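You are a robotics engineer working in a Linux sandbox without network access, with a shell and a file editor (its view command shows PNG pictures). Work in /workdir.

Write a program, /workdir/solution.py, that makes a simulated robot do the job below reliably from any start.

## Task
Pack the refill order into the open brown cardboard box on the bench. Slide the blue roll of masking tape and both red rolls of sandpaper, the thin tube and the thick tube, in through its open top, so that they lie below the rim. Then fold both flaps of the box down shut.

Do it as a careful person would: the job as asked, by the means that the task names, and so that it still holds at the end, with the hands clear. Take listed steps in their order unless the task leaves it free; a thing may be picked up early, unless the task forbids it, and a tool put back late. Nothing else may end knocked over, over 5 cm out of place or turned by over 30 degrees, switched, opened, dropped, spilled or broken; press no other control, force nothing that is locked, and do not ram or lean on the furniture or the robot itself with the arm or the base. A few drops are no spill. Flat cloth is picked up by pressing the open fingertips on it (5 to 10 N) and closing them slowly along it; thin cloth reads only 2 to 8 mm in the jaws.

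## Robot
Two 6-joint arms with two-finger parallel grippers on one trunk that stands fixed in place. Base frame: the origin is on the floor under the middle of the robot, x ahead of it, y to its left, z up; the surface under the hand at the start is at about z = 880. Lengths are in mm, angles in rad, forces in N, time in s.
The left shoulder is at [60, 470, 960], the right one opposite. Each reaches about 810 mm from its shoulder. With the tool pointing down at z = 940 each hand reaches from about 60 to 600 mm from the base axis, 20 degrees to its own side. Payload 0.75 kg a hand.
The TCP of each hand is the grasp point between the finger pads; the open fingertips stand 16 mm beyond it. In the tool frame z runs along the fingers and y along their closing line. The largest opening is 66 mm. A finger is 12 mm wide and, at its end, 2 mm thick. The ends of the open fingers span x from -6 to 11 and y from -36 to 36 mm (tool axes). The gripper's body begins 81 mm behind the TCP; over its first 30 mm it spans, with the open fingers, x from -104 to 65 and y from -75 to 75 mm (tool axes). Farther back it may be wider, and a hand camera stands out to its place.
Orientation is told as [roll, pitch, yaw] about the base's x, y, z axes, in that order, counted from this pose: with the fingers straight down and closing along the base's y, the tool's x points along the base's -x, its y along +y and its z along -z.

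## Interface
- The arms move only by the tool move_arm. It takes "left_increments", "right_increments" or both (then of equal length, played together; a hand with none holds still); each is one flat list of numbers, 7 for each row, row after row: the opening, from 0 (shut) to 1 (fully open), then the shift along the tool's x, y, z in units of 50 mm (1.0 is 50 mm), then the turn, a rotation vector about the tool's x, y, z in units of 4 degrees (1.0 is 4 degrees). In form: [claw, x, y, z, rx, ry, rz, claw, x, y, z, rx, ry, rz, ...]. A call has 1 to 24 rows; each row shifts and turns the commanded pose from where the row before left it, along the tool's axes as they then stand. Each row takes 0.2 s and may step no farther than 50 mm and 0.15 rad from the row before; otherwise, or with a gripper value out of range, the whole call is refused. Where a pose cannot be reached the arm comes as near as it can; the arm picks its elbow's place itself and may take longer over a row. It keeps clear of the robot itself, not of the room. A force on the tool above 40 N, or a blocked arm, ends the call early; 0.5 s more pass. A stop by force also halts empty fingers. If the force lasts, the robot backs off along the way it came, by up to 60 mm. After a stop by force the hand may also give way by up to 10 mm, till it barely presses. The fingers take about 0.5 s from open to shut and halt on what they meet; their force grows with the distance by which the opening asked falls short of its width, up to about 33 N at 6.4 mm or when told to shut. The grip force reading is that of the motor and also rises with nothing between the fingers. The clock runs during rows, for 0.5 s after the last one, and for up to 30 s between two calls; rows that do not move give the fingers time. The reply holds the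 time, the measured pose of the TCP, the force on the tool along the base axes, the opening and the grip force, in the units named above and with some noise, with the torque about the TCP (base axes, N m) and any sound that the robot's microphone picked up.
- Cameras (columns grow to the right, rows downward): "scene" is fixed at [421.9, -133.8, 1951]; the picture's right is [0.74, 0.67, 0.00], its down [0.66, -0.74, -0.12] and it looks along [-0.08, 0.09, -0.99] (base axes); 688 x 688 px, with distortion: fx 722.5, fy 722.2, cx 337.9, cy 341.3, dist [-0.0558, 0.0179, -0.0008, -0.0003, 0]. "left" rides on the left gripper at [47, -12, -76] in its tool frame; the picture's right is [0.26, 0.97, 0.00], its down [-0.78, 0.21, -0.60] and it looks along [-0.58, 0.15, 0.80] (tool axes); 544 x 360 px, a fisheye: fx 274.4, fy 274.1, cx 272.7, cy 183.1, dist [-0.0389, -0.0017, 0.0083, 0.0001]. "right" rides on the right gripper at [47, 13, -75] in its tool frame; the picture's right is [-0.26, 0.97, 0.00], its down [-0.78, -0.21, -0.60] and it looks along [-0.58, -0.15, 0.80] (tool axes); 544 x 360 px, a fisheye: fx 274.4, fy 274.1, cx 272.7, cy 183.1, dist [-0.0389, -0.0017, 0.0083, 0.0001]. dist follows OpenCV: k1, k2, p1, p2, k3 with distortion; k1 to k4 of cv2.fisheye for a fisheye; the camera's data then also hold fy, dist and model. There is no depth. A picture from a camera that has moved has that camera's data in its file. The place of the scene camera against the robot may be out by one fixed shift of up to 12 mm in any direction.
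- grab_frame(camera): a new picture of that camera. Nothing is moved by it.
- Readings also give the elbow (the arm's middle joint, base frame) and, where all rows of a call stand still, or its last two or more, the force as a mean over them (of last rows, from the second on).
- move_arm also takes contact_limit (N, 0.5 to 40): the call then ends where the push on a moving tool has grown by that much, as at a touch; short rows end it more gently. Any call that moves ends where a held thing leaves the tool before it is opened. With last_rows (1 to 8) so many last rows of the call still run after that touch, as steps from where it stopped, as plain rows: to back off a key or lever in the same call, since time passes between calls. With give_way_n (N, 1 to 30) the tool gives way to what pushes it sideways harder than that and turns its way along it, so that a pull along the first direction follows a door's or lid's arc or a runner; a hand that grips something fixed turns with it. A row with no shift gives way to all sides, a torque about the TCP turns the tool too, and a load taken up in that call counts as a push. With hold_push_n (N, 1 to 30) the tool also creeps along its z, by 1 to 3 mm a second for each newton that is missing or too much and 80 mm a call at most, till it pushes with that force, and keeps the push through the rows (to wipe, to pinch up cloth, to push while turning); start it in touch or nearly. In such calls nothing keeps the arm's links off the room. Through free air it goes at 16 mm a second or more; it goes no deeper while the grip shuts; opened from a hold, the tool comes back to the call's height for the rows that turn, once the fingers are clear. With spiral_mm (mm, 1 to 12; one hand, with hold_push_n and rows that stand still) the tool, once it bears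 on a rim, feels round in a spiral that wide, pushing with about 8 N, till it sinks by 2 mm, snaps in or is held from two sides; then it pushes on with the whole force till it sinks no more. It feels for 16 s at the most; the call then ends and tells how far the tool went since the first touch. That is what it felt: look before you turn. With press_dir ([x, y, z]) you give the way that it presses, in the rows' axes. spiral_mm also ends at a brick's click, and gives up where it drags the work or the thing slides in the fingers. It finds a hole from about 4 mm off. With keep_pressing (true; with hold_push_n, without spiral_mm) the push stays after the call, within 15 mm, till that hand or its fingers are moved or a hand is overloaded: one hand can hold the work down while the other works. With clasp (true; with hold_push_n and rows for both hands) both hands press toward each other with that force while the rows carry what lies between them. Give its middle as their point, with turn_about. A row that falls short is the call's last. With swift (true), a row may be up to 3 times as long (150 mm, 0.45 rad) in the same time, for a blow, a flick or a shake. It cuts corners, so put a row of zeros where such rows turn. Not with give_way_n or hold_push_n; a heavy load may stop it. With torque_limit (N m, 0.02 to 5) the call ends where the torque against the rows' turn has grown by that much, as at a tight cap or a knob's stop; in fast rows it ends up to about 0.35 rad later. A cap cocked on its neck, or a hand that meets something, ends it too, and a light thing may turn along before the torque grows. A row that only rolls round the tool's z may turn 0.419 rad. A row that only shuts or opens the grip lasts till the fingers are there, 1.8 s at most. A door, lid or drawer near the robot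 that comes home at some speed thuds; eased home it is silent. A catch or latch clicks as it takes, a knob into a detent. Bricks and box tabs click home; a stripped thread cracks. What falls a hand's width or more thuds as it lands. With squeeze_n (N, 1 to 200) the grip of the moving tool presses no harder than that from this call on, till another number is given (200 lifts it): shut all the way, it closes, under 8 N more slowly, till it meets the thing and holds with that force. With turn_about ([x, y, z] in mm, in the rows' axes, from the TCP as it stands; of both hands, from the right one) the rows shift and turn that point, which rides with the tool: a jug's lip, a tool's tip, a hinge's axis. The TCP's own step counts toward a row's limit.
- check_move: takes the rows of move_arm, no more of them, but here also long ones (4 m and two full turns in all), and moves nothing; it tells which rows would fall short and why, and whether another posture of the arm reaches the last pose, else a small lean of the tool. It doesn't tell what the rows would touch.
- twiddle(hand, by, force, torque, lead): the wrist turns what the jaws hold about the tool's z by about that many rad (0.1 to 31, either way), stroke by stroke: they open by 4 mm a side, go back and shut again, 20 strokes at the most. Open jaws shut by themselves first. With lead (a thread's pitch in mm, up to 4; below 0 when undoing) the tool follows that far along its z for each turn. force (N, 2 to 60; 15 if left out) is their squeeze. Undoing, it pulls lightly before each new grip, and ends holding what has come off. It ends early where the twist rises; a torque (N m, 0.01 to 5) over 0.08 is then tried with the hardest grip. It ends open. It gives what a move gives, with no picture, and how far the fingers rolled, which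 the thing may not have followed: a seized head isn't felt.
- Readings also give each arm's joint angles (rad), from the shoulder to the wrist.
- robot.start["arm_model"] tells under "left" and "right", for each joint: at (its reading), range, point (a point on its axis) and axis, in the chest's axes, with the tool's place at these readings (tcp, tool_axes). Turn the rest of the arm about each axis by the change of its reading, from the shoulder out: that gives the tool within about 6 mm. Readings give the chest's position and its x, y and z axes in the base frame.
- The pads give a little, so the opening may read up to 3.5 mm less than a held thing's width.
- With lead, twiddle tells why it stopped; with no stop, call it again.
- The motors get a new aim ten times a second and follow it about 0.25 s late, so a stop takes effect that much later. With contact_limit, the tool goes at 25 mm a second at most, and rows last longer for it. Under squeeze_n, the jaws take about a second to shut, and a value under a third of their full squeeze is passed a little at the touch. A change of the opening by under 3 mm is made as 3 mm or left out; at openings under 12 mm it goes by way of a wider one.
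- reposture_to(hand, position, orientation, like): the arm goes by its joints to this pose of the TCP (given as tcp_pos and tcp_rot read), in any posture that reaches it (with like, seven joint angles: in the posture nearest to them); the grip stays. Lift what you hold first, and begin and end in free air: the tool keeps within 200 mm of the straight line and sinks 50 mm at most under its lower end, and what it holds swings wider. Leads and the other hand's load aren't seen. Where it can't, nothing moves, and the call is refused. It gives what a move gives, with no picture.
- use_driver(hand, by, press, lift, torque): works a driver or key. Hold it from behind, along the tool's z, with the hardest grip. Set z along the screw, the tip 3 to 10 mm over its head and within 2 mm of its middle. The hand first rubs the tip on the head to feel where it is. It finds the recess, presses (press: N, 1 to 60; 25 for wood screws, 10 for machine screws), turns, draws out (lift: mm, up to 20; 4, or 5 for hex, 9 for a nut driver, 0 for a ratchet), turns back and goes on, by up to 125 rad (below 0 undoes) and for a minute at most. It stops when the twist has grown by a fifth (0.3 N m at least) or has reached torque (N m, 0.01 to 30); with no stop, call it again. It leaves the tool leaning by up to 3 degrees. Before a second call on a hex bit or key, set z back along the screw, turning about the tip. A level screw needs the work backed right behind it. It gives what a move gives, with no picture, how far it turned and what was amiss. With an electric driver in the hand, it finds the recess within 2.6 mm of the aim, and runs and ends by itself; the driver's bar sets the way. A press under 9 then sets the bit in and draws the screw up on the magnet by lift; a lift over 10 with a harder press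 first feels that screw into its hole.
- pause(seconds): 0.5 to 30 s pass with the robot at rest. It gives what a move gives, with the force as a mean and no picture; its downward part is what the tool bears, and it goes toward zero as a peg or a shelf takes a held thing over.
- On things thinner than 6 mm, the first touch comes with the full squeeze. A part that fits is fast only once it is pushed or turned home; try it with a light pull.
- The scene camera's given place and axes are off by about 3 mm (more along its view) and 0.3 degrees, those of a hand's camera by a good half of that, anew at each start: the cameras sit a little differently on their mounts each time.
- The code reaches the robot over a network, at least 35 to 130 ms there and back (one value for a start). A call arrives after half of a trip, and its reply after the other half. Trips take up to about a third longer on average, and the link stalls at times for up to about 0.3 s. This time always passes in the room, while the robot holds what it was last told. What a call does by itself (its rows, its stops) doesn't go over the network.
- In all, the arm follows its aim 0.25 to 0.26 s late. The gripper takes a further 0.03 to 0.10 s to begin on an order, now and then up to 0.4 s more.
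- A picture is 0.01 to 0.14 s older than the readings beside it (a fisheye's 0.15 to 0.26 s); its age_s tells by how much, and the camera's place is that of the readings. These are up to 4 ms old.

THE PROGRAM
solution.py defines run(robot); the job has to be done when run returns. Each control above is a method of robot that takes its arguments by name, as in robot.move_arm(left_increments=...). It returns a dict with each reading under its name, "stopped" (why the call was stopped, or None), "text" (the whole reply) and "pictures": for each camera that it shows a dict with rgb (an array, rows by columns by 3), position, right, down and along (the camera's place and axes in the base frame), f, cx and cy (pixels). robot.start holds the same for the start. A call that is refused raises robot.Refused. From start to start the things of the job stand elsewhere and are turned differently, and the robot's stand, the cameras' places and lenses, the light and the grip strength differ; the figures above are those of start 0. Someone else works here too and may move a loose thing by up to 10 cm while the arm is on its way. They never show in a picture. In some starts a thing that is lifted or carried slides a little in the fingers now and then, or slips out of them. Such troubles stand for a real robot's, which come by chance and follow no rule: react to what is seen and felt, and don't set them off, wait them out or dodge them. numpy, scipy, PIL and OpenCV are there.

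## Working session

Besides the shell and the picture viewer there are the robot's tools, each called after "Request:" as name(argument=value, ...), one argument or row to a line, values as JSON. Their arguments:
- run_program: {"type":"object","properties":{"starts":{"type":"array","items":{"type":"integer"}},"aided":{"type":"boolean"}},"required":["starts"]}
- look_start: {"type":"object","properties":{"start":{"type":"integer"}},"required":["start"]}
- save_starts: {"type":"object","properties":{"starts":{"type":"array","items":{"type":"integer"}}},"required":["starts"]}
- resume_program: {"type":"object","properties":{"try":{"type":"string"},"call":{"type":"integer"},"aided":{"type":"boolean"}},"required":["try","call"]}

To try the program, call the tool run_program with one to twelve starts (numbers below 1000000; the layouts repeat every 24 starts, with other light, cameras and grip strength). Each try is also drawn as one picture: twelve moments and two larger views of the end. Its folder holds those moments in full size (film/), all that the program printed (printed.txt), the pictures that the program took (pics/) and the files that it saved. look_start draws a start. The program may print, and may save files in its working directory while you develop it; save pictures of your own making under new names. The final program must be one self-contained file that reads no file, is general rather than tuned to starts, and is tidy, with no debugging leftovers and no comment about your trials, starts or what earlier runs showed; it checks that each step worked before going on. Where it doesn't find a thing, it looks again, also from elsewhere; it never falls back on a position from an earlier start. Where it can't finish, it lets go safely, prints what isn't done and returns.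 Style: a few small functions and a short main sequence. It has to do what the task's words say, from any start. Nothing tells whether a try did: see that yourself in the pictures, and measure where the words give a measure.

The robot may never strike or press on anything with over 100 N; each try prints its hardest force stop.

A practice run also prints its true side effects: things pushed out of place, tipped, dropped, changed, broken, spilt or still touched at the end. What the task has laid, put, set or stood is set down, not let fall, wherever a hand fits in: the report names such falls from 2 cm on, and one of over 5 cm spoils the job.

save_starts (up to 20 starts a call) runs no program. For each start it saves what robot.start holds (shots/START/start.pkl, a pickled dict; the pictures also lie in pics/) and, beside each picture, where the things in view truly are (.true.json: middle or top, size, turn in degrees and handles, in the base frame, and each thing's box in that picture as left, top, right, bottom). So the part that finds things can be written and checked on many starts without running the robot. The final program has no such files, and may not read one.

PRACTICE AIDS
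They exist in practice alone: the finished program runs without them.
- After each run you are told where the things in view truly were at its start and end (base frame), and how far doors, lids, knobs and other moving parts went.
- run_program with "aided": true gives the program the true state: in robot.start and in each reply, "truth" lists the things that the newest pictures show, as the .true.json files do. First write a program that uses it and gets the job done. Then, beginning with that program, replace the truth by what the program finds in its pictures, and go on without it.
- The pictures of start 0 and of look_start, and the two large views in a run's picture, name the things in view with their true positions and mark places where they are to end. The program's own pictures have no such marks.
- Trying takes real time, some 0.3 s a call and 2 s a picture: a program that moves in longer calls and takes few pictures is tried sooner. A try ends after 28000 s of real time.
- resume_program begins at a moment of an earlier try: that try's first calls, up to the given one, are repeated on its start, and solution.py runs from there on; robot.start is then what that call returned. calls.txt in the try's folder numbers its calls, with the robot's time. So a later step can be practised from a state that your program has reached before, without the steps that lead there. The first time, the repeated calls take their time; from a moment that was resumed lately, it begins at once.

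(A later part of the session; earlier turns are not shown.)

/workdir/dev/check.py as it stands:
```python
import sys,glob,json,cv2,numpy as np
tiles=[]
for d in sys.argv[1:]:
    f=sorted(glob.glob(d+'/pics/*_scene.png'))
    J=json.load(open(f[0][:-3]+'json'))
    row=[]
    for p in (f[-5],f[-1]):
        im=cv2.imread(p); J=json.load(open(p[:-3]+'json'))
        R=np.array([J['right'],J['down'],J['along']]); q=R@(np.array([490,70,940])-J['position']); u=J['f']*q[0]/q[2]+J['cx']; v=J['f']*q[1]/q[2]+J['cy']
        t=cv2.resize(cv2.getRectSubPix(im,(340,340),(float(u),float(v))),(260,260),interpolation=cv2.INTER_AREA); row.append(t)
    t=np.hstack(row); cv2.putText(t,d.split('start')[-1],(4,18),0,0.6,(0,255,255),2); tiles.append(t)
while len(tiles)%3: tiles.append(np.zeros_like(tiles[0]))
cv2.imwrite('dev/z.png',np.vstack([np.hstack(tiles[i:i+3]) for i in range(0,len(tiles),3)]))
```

Request:
run_program(
  starts=[1012,1013,1014,1015,1016,1017,1018,1019,1020,1021,1022,1023],
)

```text
start 1012: the program ran to its end; ended at 712 s after 236 calls; force stops 0; side effects: none; picture: runs/023_start1012/film.png
truly, at the start (base frame, mm): sanding sleeve middle [440.0, -197.0, 893.0], turned 0.0 degrees; packing box inside top [470.0, 70.0, 884.0], turned -90.0 degrees; sanding sleeve middle [592.0, -257.0, 937.0], turned 139.0 degrees; masking tape middle [553.0, 300.0, 892.0], turned 129.0 degrees; packing box front flap middle [348.0, 70.0, 1028.0], turned to 115.0 degrees (shut 0.0, open 200.0); packing box back flap middle [569.0, 70.0, 1032.0], turned to 88.0 degrees (shut 0.0, open 200.0); shop scale tare button middle [481.0, -580.0, 944.0], slid to -0.0 (shut 0.0, open 2.0); packing box middle [470.0, 70.0, 930.0], turned -90.0 degrees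; shop scale middle [625.0, -520.0, 1090.0], turned -90.0 degrees
truly, at the end (base frame, mm): sanding sleeve middle [534.0, 37.0, 904.0], turned -5.0 degrees; masking tape middle [442.0, 130.0, 896.0], turned -111.0 degrees; packing box front flap middle [419.0, 70.0, 982.0], turned to -0.0 degrees (shut 0.0, open 200.0); packing box back flap middle [521.0, 70.0, 982.0], turned to -0.0 degrees (shut 0.0, open 200.0); grimy cabinet lock middle [359.0, 590.0, 890.0], turned -88.0 degrees; shop scale tare button middle [481.0, -580.0, 944.0], slid to -0.0 (shut 0.0, open 2.0); ultrasonic bath start button middle [477.0, 560.0, 916.0], slid to -0.0 (shut 0.0, open 4.0); grimy cabinet lock middle [429.0, 590.0, 890.0], turned -90.0 degrees; shop scale middle [625.0, -520.0, 1090.0], turned -90.0 degrees
truly, parts that move: packing box front flap turns from 0 (shut) to 200 (open) degrees: 115 at the start, -0 to 115 on the way, -0 at the end; packing box back flap turns from 0 (shut) to 200 (open) degrees: 88 at the start, -0 to 88 on the way, -0 at the end; shop scale tare button slides from 0 (shut) to 2 (open) mm: -0 at the start, -0 to -0 on the way, -0 at the end; ultrasonic bath start button slides from 0 (shut) to 4 (open) mm: -0 at the start, -0 to -0 on the way, -0 at the end; foam drawer slides from 0 (shut) to 357 (open) mm: 0 at the start, 0 to 0 on the way, 0 at the end; polisher mop turns from 0 (shut) to 360 (open) degrees: -0 at the start, -0 to -0 on the way, -0 at the end; paper drawer slides from 0 (shut) to 357 (open) mm: 0 at the start, 0 to 0 on the way, 0 at the end
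Done: everything is in the box and both flaps are shut.

start 1013: the program ran to its end; ended at 713 s after 239 calls; force stops 0; side effects: none; picture: runs/023_start1013/film.png
truly, at the start (base frame, mm): sanding sleeve middle [490.0, -247.0, 893.0], turned 0.0 degrees; packing box inside top [520.0, 20.0, 884.0], turned -90.0 degrees; sanding sleeve middle [718.0, -234.0, 937.0], turned -111.0 degrees; masking tape middle [448.0, 239.0, 892.0], turned 108.0 degrees; packing box front flap middle [398.0, 20.0, 1028.0], turned to 115.0 degrees (shut 0.0, open 200.0); packing box back flap middle [619.0, 20.0, 1032.0], turned to 88.0 degrees (shut 0.0, open 200.0); packing box middle [520.0, 20.0, 930.0], turned -90.0 degrees
truly, at the end (base frame, mm): packing box inside top [520.0, 20.0, 884.0], turned -90.0 degrees; sanding sleeve middle [585.0, -35.0, 904.0], turned 171.0 degrees; masking tape middle [541.0, 80.0, 896.0], turned 121.0 degrees; packing box front flap middle [469.0, 20.0, 982.0], turned to -0.0 degrees (shut 0.0, open 200.0); packing box back flap middle [571.0, 20.0, 982.0], turned to -0.0 degrees (shut 0.0, open 200.0); grimy cabinet lock middle [409.0, 540.0, 890.0], turned -88.0 degrees; grimy cabinet lock middle [479.0, 540.0, 890.0], turned -90.0 degrees; ultrasonic bath start button middle [527.0, 510.0, 916.0], slid to -0.0 (shut 0.0, open 4.0); shop scale tare button middle [531.0, -630.0, 944.0], slid to -0.0 (shut 0.0, open 2.0); tarnished brass finger plate middle [405.0, 740.0, 886.0], turned -94.0 degrees
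truly, parts that move: packing box front flap turns from 0 (shut) to 200 (open) degrees: 115 at the start, -0 to 115 on the way, -0 at the end; packing box back flap turns from 0 (shut) to 200 (open) degrees: 88 at the start, -0 to 88 on the way, -0 at the end; ultrasonic bath start button slides from 0 (shut) to 4 (open) mm: -0 at the start, -0 to -0 on the way, -0 at the end; shop scale tare button slides from 0 (shut) to 2 (open) mm: -0 at the start, -0 to -0 on the way, -0 at the end; foam drawer slides from 0 (shut) to 357 (open) mm: 0 at the start, 0 to 0 on the way, 0 at the end; polisher mop turns from 0 (shut) to 360 (open) degrees: -0 at the start, -0 to -0 on the way, -0 at the end
Done: everything is in the box and both flaps are shut.

start 1014: the program ran to its end; ended at 714 s after 244 calls; force stops 0; side effects: none; picture: runs/023_start1014/film.png
truly, at the start (base frame, mm): sanding sleeve middle [440.0, -247.0, 893.0], turned 0.0 degrees; packing box inside top [470.0, 20.0, 884.0], turned -90.0 degrees; sanding sleeve middle [626.0, -278.0, 937.0], turned -143.0 degrees; masking tape middle [422.0, 331.0, 892.0], turned -164.0 degrees; packing box front flap middle [348.0, 20.0, 1028.0], turned to 115.0 degrees (shut 0.0, open 200.0); packing box back flap middle [569.0, 20.0, 1032.0], turned to 88.0 degrees (shut 0.0, open 200.0); grimy cabinet lock middle [359.0, 540.0, 890.0], turned -88.0 degrees; ultrasonic bath start button middle [477.0, 510.0, 916.0], slid to -0.0 (shut 0.0, open 4.0); grimy cabinet lock middle [429.0, 540.0, 890.0], turned -90.0 degrees; packing box middle [470.0, 20.0, 930.0], turned -90.0 degrees; tarnished brass finger plate middle [355.0, 740.0, 886.0], turned -94.0 degrees; polisher mop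 middle [595.0, 731.0, 1050.0], turned to -0.0 degrees (shut 0.0, open 360.0)
truly, at the end (base frame, mm): sanding sleeve middle [432.0, -11.0, 904.0], turned -176.0 degrees; masking tape middle [501.0, 81.0, 896.0], turned -166.0 degrees; packing box front flap middle [418.0, 19.0, 982.0], turned to -0.0 degrees (shut 0.0, open 200.0); packing box back flap middle [520.0, 19.0, 982.0], turned to -0.0 degrees (shut 0.0, open 200.0); grimy cabinet lock middle [359.0, 540.0, 890.0], turned -88.0 degrees; grimy cabinet lock middle [429.0, 540.0, 890.0], turned -90.0 degrees; ultrasonic bath start button middle [477.0, 510.0, 916.0], slid to -0.0 (shut 0.0, open 4.0); tarnished brass finger plate middle [355.0, 740.0, 886.0], turned -94.0 degrees; shop scale middle [625.0, -570.0, 1090.0], turned -90.0 degrees
truly, parts that move: packing box front flap turns from 0 (shut) to 200 (open) degrees: 115 at the start, -0 to 115 on the way, -0 at the end; packing box back flap turns from 0 (shut) to 200 (open) degrees: 88 at the start, -0 to 88 on the way, -0 at the end; ultrasonic bath start button slides from 0 (shut) to 4 (open) mm: -0 at the start, -0 to -0 on the way, -0 at the end; polisher mop turns from 0 (shut) to 360 (open) degrees: -0 at the start, -0 to -0 on the way, -0 at the end; foam drawer slides from 0 (shut) to 357 (open) mm: 0 at the start, 0 to 0 on the way, 0 at the end; shop scale tare button slides from 0 (shut) to 2 (open) mm: -0 at the start, -0 to -0 on the way, -0 at the end
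Done: everything is in the box and both flaps are shut.

start 1015: the program ran to its end; ended at 683 s after 231 calls; force stops 0; side effects: none; picture: runs/023_start1015/film.png
truly, at the start (base frame, mm): sanding sleeve middle [440.0, -197.0, 893.0], turned 0.0 degrees; packing box inside top [470.0, 70.0, 884.0], turned -90.0 degrees; sanding sleeve middle [507.0, -109.0, 937.0], turned -56.0 degrees; masking tape middle [429.0, 375.0, 892.0], turned -138.0 degrees; packing box front flap middle [348.0, 70.0, 1028.0], turned to 115.0 degrees (shut 0.0, open 200.0); packing box back flap middle [569.0, 70.0, 1032.0], turned to 88.0 degrees (shut 0.0, open 200.0); shop scale tare button middle [481.0, -580.0, 944.0], slid to -0.0 (shut 0.0, open 2.0); packing box middle [470.0, 70.0, 930.0], turned -90.0 degrees; shop scale middle [625.0, -520.0, 1090.0], turned -90.0 degrees
truly, at the end (base frame, mm): sanding sleeve middle [506.0, 14.0, 897.0], turned -30.0 degrees; masking tape middle [500.0, 128.0, 896.0], turned 176.0 degrees; packing box front flap middle [419.0, 70.0, 982.0], turned to -0.0 degrees (shut 0.0, open 200.0); packing box back flap middle [521.0, 70.0, 982.0], turned to -0.0 degrees (shut 0.0, open 200.0); grimy cabinet lock middle [359.0, 590.0, 890.0], turned -88.0 degrees; shop scale tare button middle [481.0, -580.0, 944.0], slid to -0.0 (shut 0.0, open 2.0); grimy cabinet lock middle [429.0, 590.0, 890.0], turned -90.0 degrees; shop scale middle [625.0, -520.0, 1090.0], turned -90.0 degrees
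truly, parts that move: packing box front flap turns from 0 (shut) to 200 (open) degrees: 115 at the start, -0 to 115 on the way, -0 at the end; packing box back flap turns from 0 (shut) to 200 (open) degrees: 88 at the start, -0 to 88 on the way, -0 at the end; shop scale tare button slides from 0 (shut) to 2 (open) mm: -0 at the start, -0 to -0 on the way, -0 at the end; polisher mop turns from 0 (shut) to 360 (open) degrees: -0 at the start, -0 to -0 on the way, -0 at the end; foam drawer slides from 0 (shut) to 357 (open) mm: 0 at the start, 0 to 0 on the way, 0 at the end; paper drawer slides from 0 (shut) to 357 (open) mm: 0 at the start, 0 to 0 on the way, 0 at the end; ultrasonic bath start button slides from 0 (shut) to 4 (open) mm: -0 at the start, -0 to -0 on the way, -0 at the end
Done: everything is in the box and both flaps are shut.

start 1016: the program ran to its end; ended at 675 s after 237 calls; force stops 0; side effects: none; picture: runs/023_start1016/film.png
truly, at the start (base frame, mm): sanding sleeve middle [440.0, -197.0, 893.0], turned 0.0 degrees; packing box inside top [470.0, 70.0, 884.0], turned -90.0 degrees; sanding sleeve middle [513.0, -241.0, 937.0], turned 40.0 degrees; masking tape middle [412.0, 329.0, 892.0], turned 0.0 degrees; packing box front flap middle [348.0, 70.0, 1028.0], turned to 115.0 degrees (shut 0.0, open 200.0); packing box back flap middle [569.0, 70.0, 1032.0], turned to 88.0 degrees (shut 0.0, open 200.0); shop scale tare button middle [481.0, -580.0, 944.0], slid to -0.0 (shut 0.0, open 2.0); packing box middle [470.0, 70.0, 930.0], turned -90.0 degrees; shop scale middle [625.0, -520.0, 1090.0], turned -90.0 degrees
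truly, at the end (base frame, mm): sanding sleeve middle [507.0, 14.0, 897.0], turned 148.0 degrees; sanding sleeve middle [435.0, 32.0, 904.0], turned 7.0 degrees; masking tape middle [498.0, 126.0, 896.0], turned 91.0 degrees; packing box front flap middle [419.0, 70.0, 982.0], turned to -0.0 degrees (shut 0.0, open 200.0); packing box back flap middle [521.0, 70.0, 982.0], turned to -0.0 degrees (shut 0.0, open 200.0); shop scale tare button middle [481.0, -580.0, 944.0], slid to -0.0 (shut 0.0, open 2.0); shop scale middle [625.0, -520.0, 1090.0], turned -90.0 degrees
truly, parts that move: packing box front flap turns from 0 (shut) to 200 (open) degrees: 115 at the start, -0 to 115 on the way, -0 at the end; packing box back flap turns from 0 (shut) to 200 (open) degrees: 88 at the start, -0 to 88 on the way, -0 at the end; shop scale tare button slides from 0 (shut) to 2 (open) mm: -0 at the start, -0 to -0 on the way, -0 at the end; ultrasonic bath start button slides from 0 (shut) to 4 (open) mm: -0 at the start, -0 to -0 on the way, -0 at the end; polisher mop turns from 0 (shut) to 360 (open) degrees: -0 at the start, -0 to -0 on the way, -0 at the end; foam drawer slides from 0 (shut) to 357 (open) mm: 0 at the start, 0 to 0 on the way, 0 at the end
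Done: everything is in the box and both flaps are shut.

start 1017: the program ran to its end; ended at 715 s after 241 calls; force stops 0; side effects: none; picture: runs/023_start1017/film.png
truly, at the start (base frame, mm): sanding sleeve middle [490.0, -247.0, 893.0], turned 0.0 degrees; packing box inside top [520.0, 20.0, 884.0], turned -90.0 degrees; sanding sleeve middle [544.0, -232.0, 937.0], turned 113.0 degrees; masking tape middle [449.0, 309.0, 892.0], turned 157.0 degrees; packing box front flap middle [398.0, 20.0, 1028.0], turned to 115.0 degrees (shut 0.0, open 200.0); packing box back flap middle [619.0, 20.0, 1032.0], turned to 88.0 degrees (shut 0.0, open 200.0); grimy cabinet lock middle [409.0, 540.0, 890.0], turned -88.0 degrees; grimy cabinet lock middle [479.0, 540.0, 890.0], turned -90.0 degrees; ultrasonic bath start button middle [527.0, 510.0, 916.0], slid to -0.0 (shut 0.0, open 4.0); packing box middle [520.0, 20.0, 930.0], turned -90.0 degrees; tarnished brass finger plate middle [405.0, 740.0, 886.0], turned -94.0 degrees
truly, at the end (base frame, mm): sanding sleeve middle [603.0, 46.0, 897.0], turned -180.0 degrees; sanding sleeve middle [569.0, -20.0, 904.0], turned -1.0 degrees; masking tape middle [488.0, 69.0, 896.0], turned 17.0 degrees; packing box front flap middle [469.0, 20.0, 982.0], turned to -0.0 degrees (shut 0.0, open 200.0); packing box back flap middle [571.0, 20.0, 982.0], turned to -0.0 degrees (shut 0.0, open 200.0); grimy cabinet lock middle [409.0, 540.0, 890.0], turned -88.0 degrees; grimy cabinet lock middle [479.0, 540.0, 890.0], turned -90.0 degrees; ultrasonic bath start button middle [527.0, 510.0, 916.0], slid to -0.0 (shut 0.0, open 4.0); shop scale tare button middle [531.0, -630.0, 944.0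], slid to -0.0 (shut 0.0, open 2.0); tarnished brass finger plate middle [405.0, 740.0, 886.0], turned -94.0 degrees
truly, parts that move: packing box front flap turns from 0 (shut) to 200 (open) degrees: 115 at the start, -0 to 115 on the way, -0 at the end; packing box back flap turns from 0 (shut) to 200 (open) degrees: 88 at the start, -0 to 88 on the way, -0 at the end; ultrasonic bath start button slides from 0 (shut) to 4 (open) mm: -0 at the start, -0 to -0 on the way, -0 at the end; foam drawer slides from 0 (shut) to 357 (open) mm: 0 at the start, 0 to 0 on the way, 0 at the end; shop scale tare button slides from 0 (shut) to 2 (open) mm: -0 at the start, -0 to -0 on the way, -0 at the end; polisher mop turns from 0 (shut) to 360 (open) degrees: -0 at the start, -0 to -0 on the way, -0 at the end
Done: everything is in the box and both flaps are shut.

start 1018: the program ran to its end; ended at 691 s after 244 calls; force stops 0; side effects: none; picture: runs/023_start1018/film.png
truly, at the start (base frame, mm): sanding sleeve middle [440.0, -297.0, 893.0], turned 0.0 degrees; packing box inside top [470.0, -30.0, 884.0], turned -90.0 degrees; sanding sleeve middle [686.0, -256.0, 937.0], turned 51.0 degrees; masking tape middle [469.0, 197.0, 892.0], turned -51.0 degrees; packing box front flap middle [348.0, -30.0, 1028.0], turned to 115.0 degrees (shut 0.0, open 200.0); packing box back flap middle [569.0, -30.0, 1032.0], turned to 88.0 degrees (shut 0.0, open 200.0); packing box middle [470.0, -30.0, 930.0], turned -90.0 degrees
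truly, at the end (base frame, mm): masking tape middle [470.0, 40.0, 896.0], turned -85.0 degrees; packing box front flap middle [420.0, -28.0, 982.0], turned to -0.0 degrees (shut 0.0, open 200.0); packing box back flap middle [522.0, -28.0, 982.0], turned to -0.0 degrees (shut 0.0, open 200.0); grimy cabinet lock middle [359.0, 490.0, 890.0], turned -88.0 degrees; grimy cabinet lock middle [429.0, 490.0, 890.0], turned -90.0 degrees; ultrasonic bath start button middle [477.0, 460.0, 916.0], slid to -0.0 (shut 0.0, open 4.0); shop scale tare button middle [481.0, -680.0, 944.0], slid to -0.0 (shut 0.0, open 2.0); shop scale middle [625.0, -620.0, 1090.0], turned -90.0 degrees
truly, parts that move: packing box front flap turns from 0 (shut) to 200 (open) degrees: 115 at the start, -0 to 117.8 on the way, -0 at the end; packing box back flap turns from 0 (shut) to 200 (open) degrees: 88 at the start, -0 to 88 on the way, -0 at the end; ultrasonic bath start button slides from 0 (shut) to 4 (open) mm: -0 at the start, -0 to -0 on the way, -0 at the end; polisher mop turns from 0 (shut) to 360 (open) degrees: -0 at the start, -0 to -0 on the way, -0 at the end; shop scale tare button slides from 0 (shut) to 2 (open) mm: -0 at the start, -0 to -0 on the way, -0 at the end; foam drawer slides from 0 (shut) to 357 (open) mm: 0 at the start, 0 to 0 on the way, 0 at the end
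Done: everything is in the box and both flaps are shut.

start 1019: the program ran to its end; ended at 792 s after 273 calls; force stops 0; side effects: none; picture: runs/023_start1019/film.png
truly, at the start (base frame, mm): sanding sleeve middle [490.0, -247.0, 893.0], turned 0.0 degrees; packing box inside top [520.0, 20.0, 884.0], turned -90.0 degrees; sanding sleeve middle [706.0, -281.0, 937.0], turned 94.0 degrees; masking tape middle [479.0, 271.0, 892.0], turned -148.0 degrees; packing box front flap middle [398.0, 20.0, 1028.0], turned to 115.0 degrees (shut 0.0, open 200.0); packing box back flap middle [619.0, 20.0, 1032.0], turned to 88.0 degrees (shut 0.0, open 200.0); grimy cabinet lock middle [409.0, 540.0, 890.0], turned -88.0 degrees; grimy cabinet lock middle [479.0, 540.0, 890.0], turned -90.0 degrees; ultrasonic bath start button middle [527.0, 510.0, 916.0], slid to -0.0 (shut 0.0, open 4.0); packing box middle [520.0, 20.0, 930.0], turned -90.0 degrees; tarnished brass finger plate middle [405.0, 740.0, 886.0], turned -94.0 degrees
truly, at the end (base frame, mm): sanding sleeve middle [491.0, 19.0, 904.0], turned 26.0 degrees; masking tape middle [551.0, 81.0, 896.0], turned -171.0 degrees; packing box front flap middle [470.0, 20.0, 982.0], turned to -0.0 degrees (shut 0.0, open 200.0); packing box back flap middle [572.0, 20.0, 982.0], turned to -0.0 degrees (shut 0.0, open 200.0); grimy cabinet lock middle [409.0, 540.0, 890.0], turned -88.0 degrees; grimy cabinet lock middle [479.0, 540.0, 890.0], turned -90.0 degrees; ultrasonic bath start button middle [527.0, 510.0, 916.0], slid to -0.0 (shut 0.0, open 4.0); shop scale tare button middle [531.0, -630.0, 944.0], slid to -0.0 (shut 0.0, open 2.0); tarnished brass finger plate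 middle [405.0, 740.0, 886.0], turned -94.0 degrees
truly, parts that move: packing box front flap turns from 0 (shut) to 200 (open) degrees: 115 at the start, -0 to 115 on the way, -0 at the end; packing box back flap turns from 0 (shut) to 200 (open) degrees: 88 at the start, -0 to 88 on the way, -0 at the end; ultrasonic bath start button slides from 0 (shut) to 4 (open) mm: -0 at the start, -0 to -0 on the way, -0 at the end; shop scale tare button slides from 0 (shut) to 2 (open) mm: -0 at the start, -0 to -0 on the way, -0 at the end; foam drawer slides from 0 (shut) to 357 (open) mm: 0 at the start, 0 to 0 on the way, 0 at the end; polisher mop turns from 0 (shut) to 360 (open) degrees: -0 at the start, -0 to -0 on the way, -0 at the end
Setback: the thin sandpaper tube slipped out of the fingers.
Done: everything is in the box and both flaps are shut.

start 1020: the program ran to its end; ended at 672 s after 236 calls; force stops 0; side effects: none; picture: runs/023_start1020/film.png
truly, at the start (base frame, mm): sanding sleeve middle [440.0, -297.0, 893.0], turned 0.0 degrees; packing box inside top [470.0, -30.0, 884.0], turned -90.0 degrees; sanding sleeve middle [621.0, -156.0, 937.0], turned -171.0 degrees; masking tape middle [385.0, 197.0, 892.0], turned -105.0 degrees; packing box front flap middle [348.0, -30.0, 1028.0], turned to 115.0 degrees (shut 0.0, open 200.0); packing box back flap middle [569.0, -30.0, 1032.0], turned to 88.0 degrees (shut 0.0, open 200.0); grimy cabinet lock middle [359.0, 490.0, 890.0], turned -88.0 degrees; grimy cabinet lock middle [429.0, 490.0, 890.0], turned -90.0 degrees; ultrasonic bath start button middle [477.0, 460.0, 916.0], slid to -0.0 (shut 0.0, open 4.0); packing box middle [470.0, -30.0, 930.0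], turned -90.0 degrees; tarnished brass finger plate middle [355.0, 690.0, 886.0], turned -94.0 degrees; polisher mop middle [595.0, 681.0, 1050.0], turned to -0.0 degrees (shut 0.0, open 360.0)
truly, at the end (base frame, mm): sanding sleeve middle [442.0, -67.0, 904.0], turned 3.0 degrees; masking tape middle [508.0, 28.0, 896.0], turned -7.0 degrees; packing box front flap middle [419.0, -30.0, 982.0], turned to -0.0 degrees (shut 0.0, open 200.0); packing box back flap middle [521.0, -30.0, 982.0], turned to -0.0 degrees (shut 0.0, open 200.0); grimy cabinet lock middle [359.0, 490.0, 890.0], turned -88.0 degrees; grimy cabinet lock middle [429.0, 490.0, 890.0], turned -90.0 degrees; shop scale tare button middle [481.0, -680.0, 944.0], slid to -0.0 (shut 0.0, open 2.0); shop scale middle [625.0, -620.0, 1090.0], turned -90.0 degrees
truly, parts that move: packing box front flap turns from 0 (shut) to 200 (open) degrees: 115 at the start, -0 to 115 on the way, -0 at the end; packing box back flap turns from 0 (shut) to 200 (open) degrees: 88 at the start, 0 to 88 on the way, -0 at the end; ultrasonic bath start button slides from 0 (shut) to 4 (open) mm: -0 at the start, -0 to -0 on the way, -0 at the end; polisher mop turns from 0 (shut) to 360 (open) degrees: -0 at the start, -0 to -0 on the way, -0 at the end; shop scale tare button slides from 0 (shut) to 2 (open) mm: -0 at the start, -0 to -0 on the way, -0 at the end; foam drawer slides from 0 (shut) to 357 (open) mm: 0 at the start, 0 to 0 on the way, 0 at the end
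Done: everything is in the box and both flaps are shut.

start 1021: the program ran to its end; ended at 733 s after 242 calls; force stops 0; side effects: none; picture: runs/023_start1021/film.png
truly, at the start (base frame, mm): sanding sleeve middle [440.0, -297.0, 893.0], turned 0.0 degrees; packing box inside top [470.0, -30.0, 884.0], turned -90.0 degrees; sanding sleeve middle [620.0, -259.0, 937.0], turned 178.0 degrees; masking tape middle [464.0, 224.0, 892.0], turned -58.0 degrees; packing box front flap middle [348.0, -30.0, 1028.0], turned to 115.0 degrees (shut 0.0, open 200.0); packing box back flap middle [569.0, -30.0, 1032.0], turned to 88.0 degrees (shut 0.0, open 200.0); grimy cabinet lock middle [359.0, 490.0, 890.0], turned -88.0 degrees; grimy cabinet lock middle [429.0, 490.0, 890.0], turned -90.0 degrees; ultrasonic bath start button middle [477.0, 460.0, 916.0], slid to -0.0 (shut 0.0, open 4.0); tarnished brass finger plate middle [355.0, 690.0, 886.0], turned -94.0 degrees; packing box middle [470.0, -30.0, 930.0], turned -90.0 degrees; polisher mop middle [595.0, 681.0, 1050.0], turned to -0.0 degrees (shut 0.0, open 360.0)
truly, at the end (base frame, mm): sanding sleeve middle [501.0, -94.0, 897.0], turned -36.0 degrees; masking tape middle [506.0, 20.0, 896.0], turned -146.0 degrees; packing box front flap middle [419.0, -30.0, 982.0], turned to -0.0 degrees (shut 0.0, open 200.0); packing box back flap middle [521.0, -30.0, 982.0], turned to -0.0 degrees (shut 0.0, open 200.0); grimy cabinet lock middle [359.0, 490.0, 890.0], turned -88.0 degrees; grimy cabinet lock middle [429.0, 490.0, 890.0], turned -90.0 degrees; ultrasonic bath start button middle [477.0, 460.0, 916.0], slid to -0.0 (shut 0.0, open 4.0); shop scale tare button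 middle [481.0, -680.0, 944.0], slid to -0.0 (shut 0.0, open 2.0); shop scale middle [625.0, -620.0, 1090.0], turned -90.0 degrees
truly, parts that move: packing box front flap turns from 0 (shut) to 200 (open) degrees: 115 at the start, -0 to 115 on the way, -0 at the end; packing box back flap turns from 0 (shut) to 200 (open) degrees: 88 at the start, -0 to 88 on the way, -0 at the end; ultrasonic bath start button slides from 0 (shut) to 4 (open) mm: -0 at the start, -0 to -0 on the way, -0 at the end; polisher mop turns from 0 (shut) to 360 (open) degrees: -0 at the start, -0 to -0 on the way, -0 at the end; shop scale tare button slides from 0 (shut) to 2 (open) mm: -0 at the start, -0 to -0 on the way, -0 at the end; foam drawer slides from 0 (shut) to 357 (open) mm: 0 at the start, 0 to 0 on the way, 0 at the end; paper drawer slides from 0 (shut) to 357 (open) mm: 0 at the start, 0 to 0 on the way, 0 at the end
Done: everything is in the box and both flaps are shut.

start 1022: the program ran to its end; ended at 680 s after 233 calls; force stops 1, the hardest at 40 N; side effects: none; picture: runs/023_start1022/film.png
truly, at the start (base frame, mm): sanding sleeve middle [440.0, -147.0, 893.0], turned 0.0 degrees; packing box inside top [470.0, 120.0, 884.0], turned -90.0 degrees; sanding sleeve middle [659.0, -61.0, 937.0], turned 108.0 degrees; masking tape middle [411.0, 357.0, 892.0], turned -98.0 degrees; packing box front flap middle [348.0, 120.0, 1028.0], turned to 115.0 degrees (shut 0.0, open 200.0); packing box back flap middle [569.0, 120.0, 1032.0], turned to 88.0 degrees (shut 0.0, open 200.0); shop scale tare button middle [481.0, -530.0, 944.0], slid to -0.0 (shut 0.0, open 2.0); packing box middle [470.0, 120.0, 930.0], turned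 -90.0 degrees; shop scale middle [625.0, -470.0, 1090.0], turned -90.0 degrees
truly, at the end (base frame, mm): sanding sleeve middle [521.0, 62.0, 904.0], turned -29.0 degrees; masking tape middle [499.0, 178.0, 896.0], turned -35.0 degrees; packing box front flap middle [419.0, 120.0, 982.0], turned to -0.0 degrees (shut 0.0, open 200.0); packing box back flap middle [521.0, 120.0, 982.0], turned to -0.0 degrees (shut 0.0, open 200.0); shop scale tare button middle [481.0, -530.0, 944.0], slid to -0.0 (shut 0.0, open 2.0); grimy cabinet lock middle [359.0, 640.0, 890.0], turned -88.0 degrees; ultrasonic bath start button middle [477.0, 610.0, 916.0], slid to -0.0 (shut 0.0, open 4.0); grimy cabinet lock middle [429.0, 640.0, 890.0], turned -90.0 degrees; shop scale middle [625.0, -470.0, 1090.0], turned -90.0 degrees
truly, parts that move: packing box front flap turns from 0 (shut) to 200 (open) degrees: 115 at the start, -0 to 115 on the way, -0 at the end; packing box back flap turns from 0 (shut) to 200 (open) degrees: 88 at the start, -0 to 88 on the way, -0 at the end; shop scale tare button slides from 0 (shut) to 2 (open) mm: -0 at the start, -0 to -0 on the way, -0 at the end; ultrasonic bath start button slides from 0 (shut) to 4 (open) mm: -0 at the start, -0 to -0 on the way, -0 at the end; foam drawer slides from 0 (shut) to 357 (open) mm: 0 at the start, 0 to 0 on the way, 0 at the end; paper drawer slides from 0 (shut) to 357 (open) mm: 0 at the start, 0 to 0 on the way, 0 at the end
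Done: everything is in the box and both flaps are shut.

start 1023: the program ran to its end; ended at 707 s after 242 calls; force stops 0; side effects: none; picture: runs/023_start1023/film.png
truly, at the start (base frame, mm): sanding sleeve middle [490.0, -247.0, 893.0], turned 0.0 degrees; packing box inside top [520.0, 20.0, 884.0], turned -90.0 degrees; sanding sleeve middle [639.0, -239.0, 937.0], turned -97.0 degrees; masking tape middle [473.0, 309.0, 892.0], turned -89.0 degrees; packing box front flap middle [398.0, 20.0, 1028.0], turned to 115.0 degrees (shut 0.0, open 200.0); packing box back flap middle [619.0, 20.0, 1032.0], turned to 88.0 degrees (shut 0.0, open 200.0); packing box middle [520.0, 20.0, 930.0], turned -90.0 degrees
truly, at the end (base frame, mm): sanding sleeve middle [554.0, -29.0, 897.0], turned -29.0 degrees; masking tape middle [543.0, 87.0, 896.0], turned -123.0 degrees; packing box front flap middle [469.0, 19.0, 982.0], turned to -0.0 degrees (shut 0.0, open 200.0); packing box back flap middle [571.0, 20.0, 982.0], turned to -0.0 degrees (shut 0.0, open 200.0); grimy cabinet lock middle [409.0, 540.0, 890.0], turned -88.0 degrees; grimy cabinet lock middle [479.0, 540.0, 890.0], turned -90.0 degrees; ultrasonic bath start button middle [527.0, 510.0, 916.0], slid to -0.0 (shut 0.0, open 4.0); shop scale tare button middle [531.0, -630.0, 944.0], slid to -0.0 (shut 0.0, open 2.0); tarnished brass finger plate middle [405.0, 740.0, 886.0], turned -94.0 degrees; finishing room light switch middle [50.0, -795.0, 1301.0], turned to 50.0 degrees (shut 0.0, open 50.0); shop scale middle [675.0, -570.0, 1090.0], turned -90.0 degrees
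truly, parts that move: packing box front flap turns from 0 (shut) to 200 (open) degrees: 115 at the start, -0 to 115 on the way, -0 at the end; packing box back flap turns from 0 (shut) to 200 (open) degrees: 88 at the start, -0 to 88 on the way, -0 at the end; ultrasonic bath start button slides from 0 (shut) to 4 (open) mm: -0 at the start, -0 to -0 on the way, -0 at the end; shop scale tare button slides from 0 (shut) to 2 (open) mm: -0 at the start, -0 to -0 on the way, -0 at the end; foam drawer slides from 0 (shut) to 357 (open) mm: 0 at the start, 0 to 0 on the way, 0 at the end; finishing room light switch turns from 0 (shut) to 50 (open) degrees: 50 at the start, 50 to 50 on the way, 50 at the end; polisher mop turns from 0 (shut) to 360 (open) degrees: -0 at the start, -0 to -0 on the way, -0 at the end; paper drawer slides from 0 (shut) to 357 (open) mm: 0 at the start, 0 to 0 on the way, 0 at the end
Done: everything is in the box and both flaps are shut.
```

```bash
cd /workdir; python dev/check.py runs/023_start*; cmp solution.py runs/023_start1023/solution.py && echo "solution.py is the tested one"; grep -n "#" solution.py | cut -c1-110; tail -22 solution.py
```

```text
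solution.py is the tested one
30:# ------------------------------------------------------------------ geometry
113:# ------------------------------------------------------------------ the box and the things
231:# ------------------------------------------------------------------ pictures
348:# ------------------------------------------------------------------ finding the box
495:# ------------------------------------------------------------------ finding the things
609:# ------------------------------------------------------------------ the arms
849:# ------------------------------------------------------------------ planning
1075:# ------------------------------------------------------------------ the job
        try:
            action(*arguments)
        except (Setback, self.robot.Refused) as setback:
            print(f'Setback: {setback}.')
            return False
        return True


def run(robot):
    job, tried = Job(robot), Counter()
    for _ in range(ATTEMPTS * (len(THINGS) + len(FLAPS))):
        if job.attempt(job.survey):
            steps = [step for step in job.next_steps() if tried[step] < ATTEMPTS]
            if not steps:
                break
            tried[steps[0]] += 1
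            job.attempt(*steps[0])
    for arm in job.arms:
        job.attempt(job.clear_hand, arm)
    undone = [f'{thing.name} is not in the box' for thing in job.unpacked()]
    undone += [f'{FLAPS[flap]} is not shut' for flap in job.open_flaps()]
    print(f"Not done: {'; '.join(undone)}." if undone else 'Done: everything is in the box and both flaps are shut.')
```

View /workdir/dev/z.png

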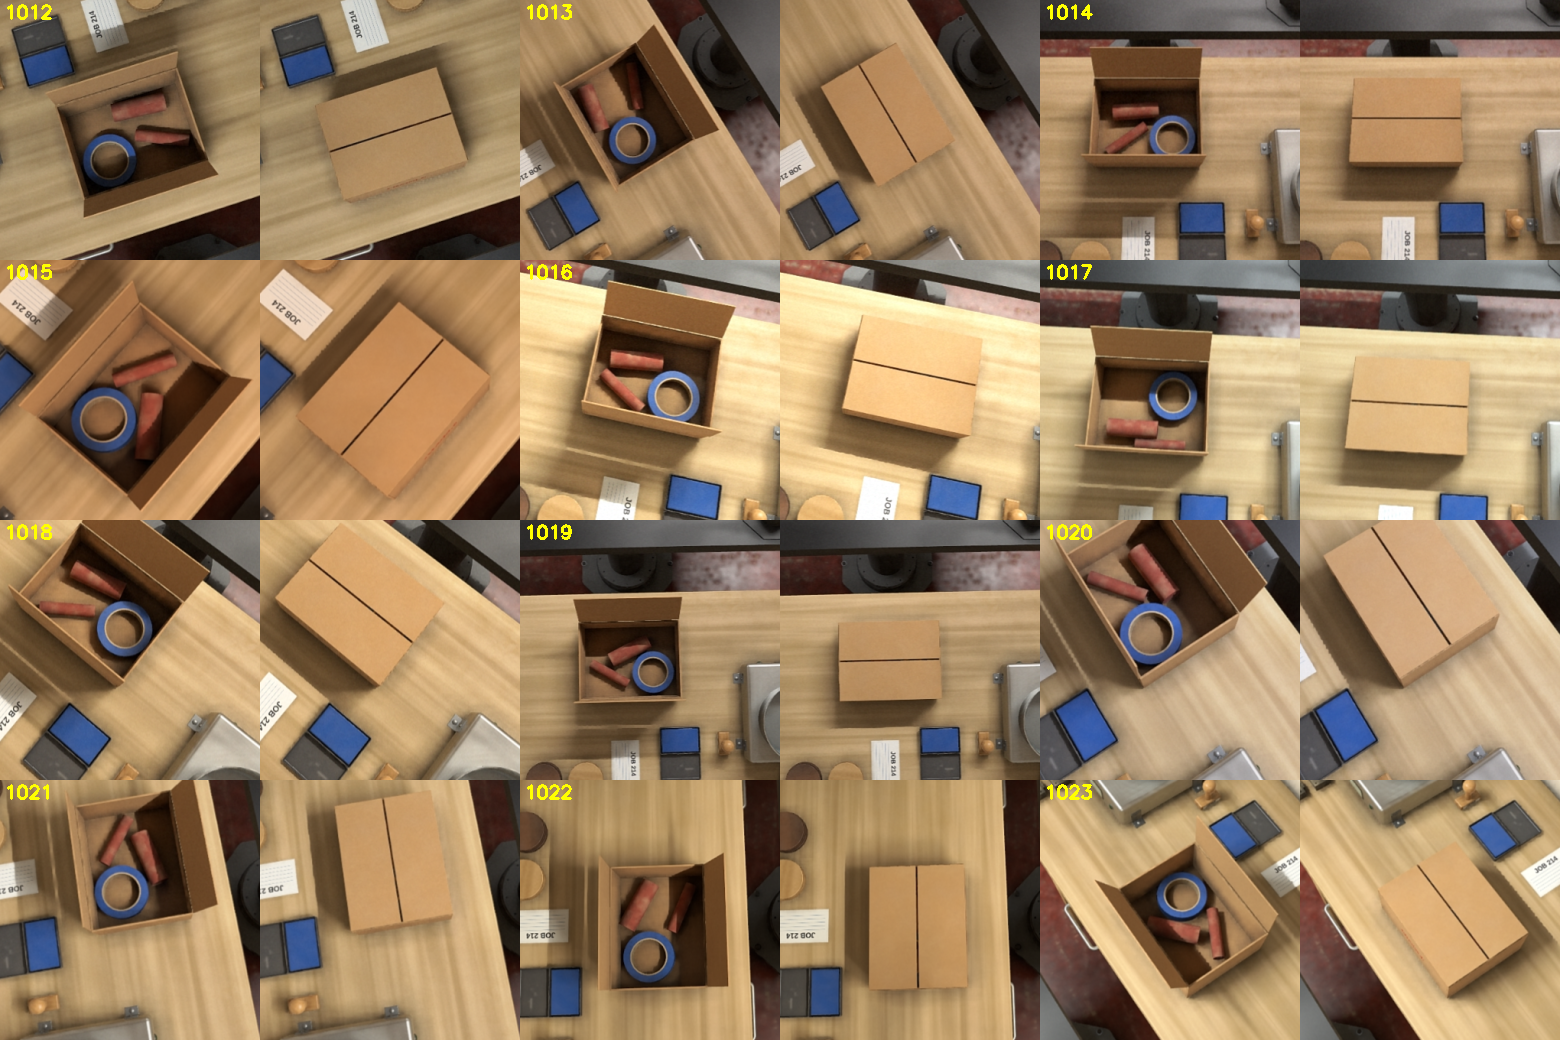

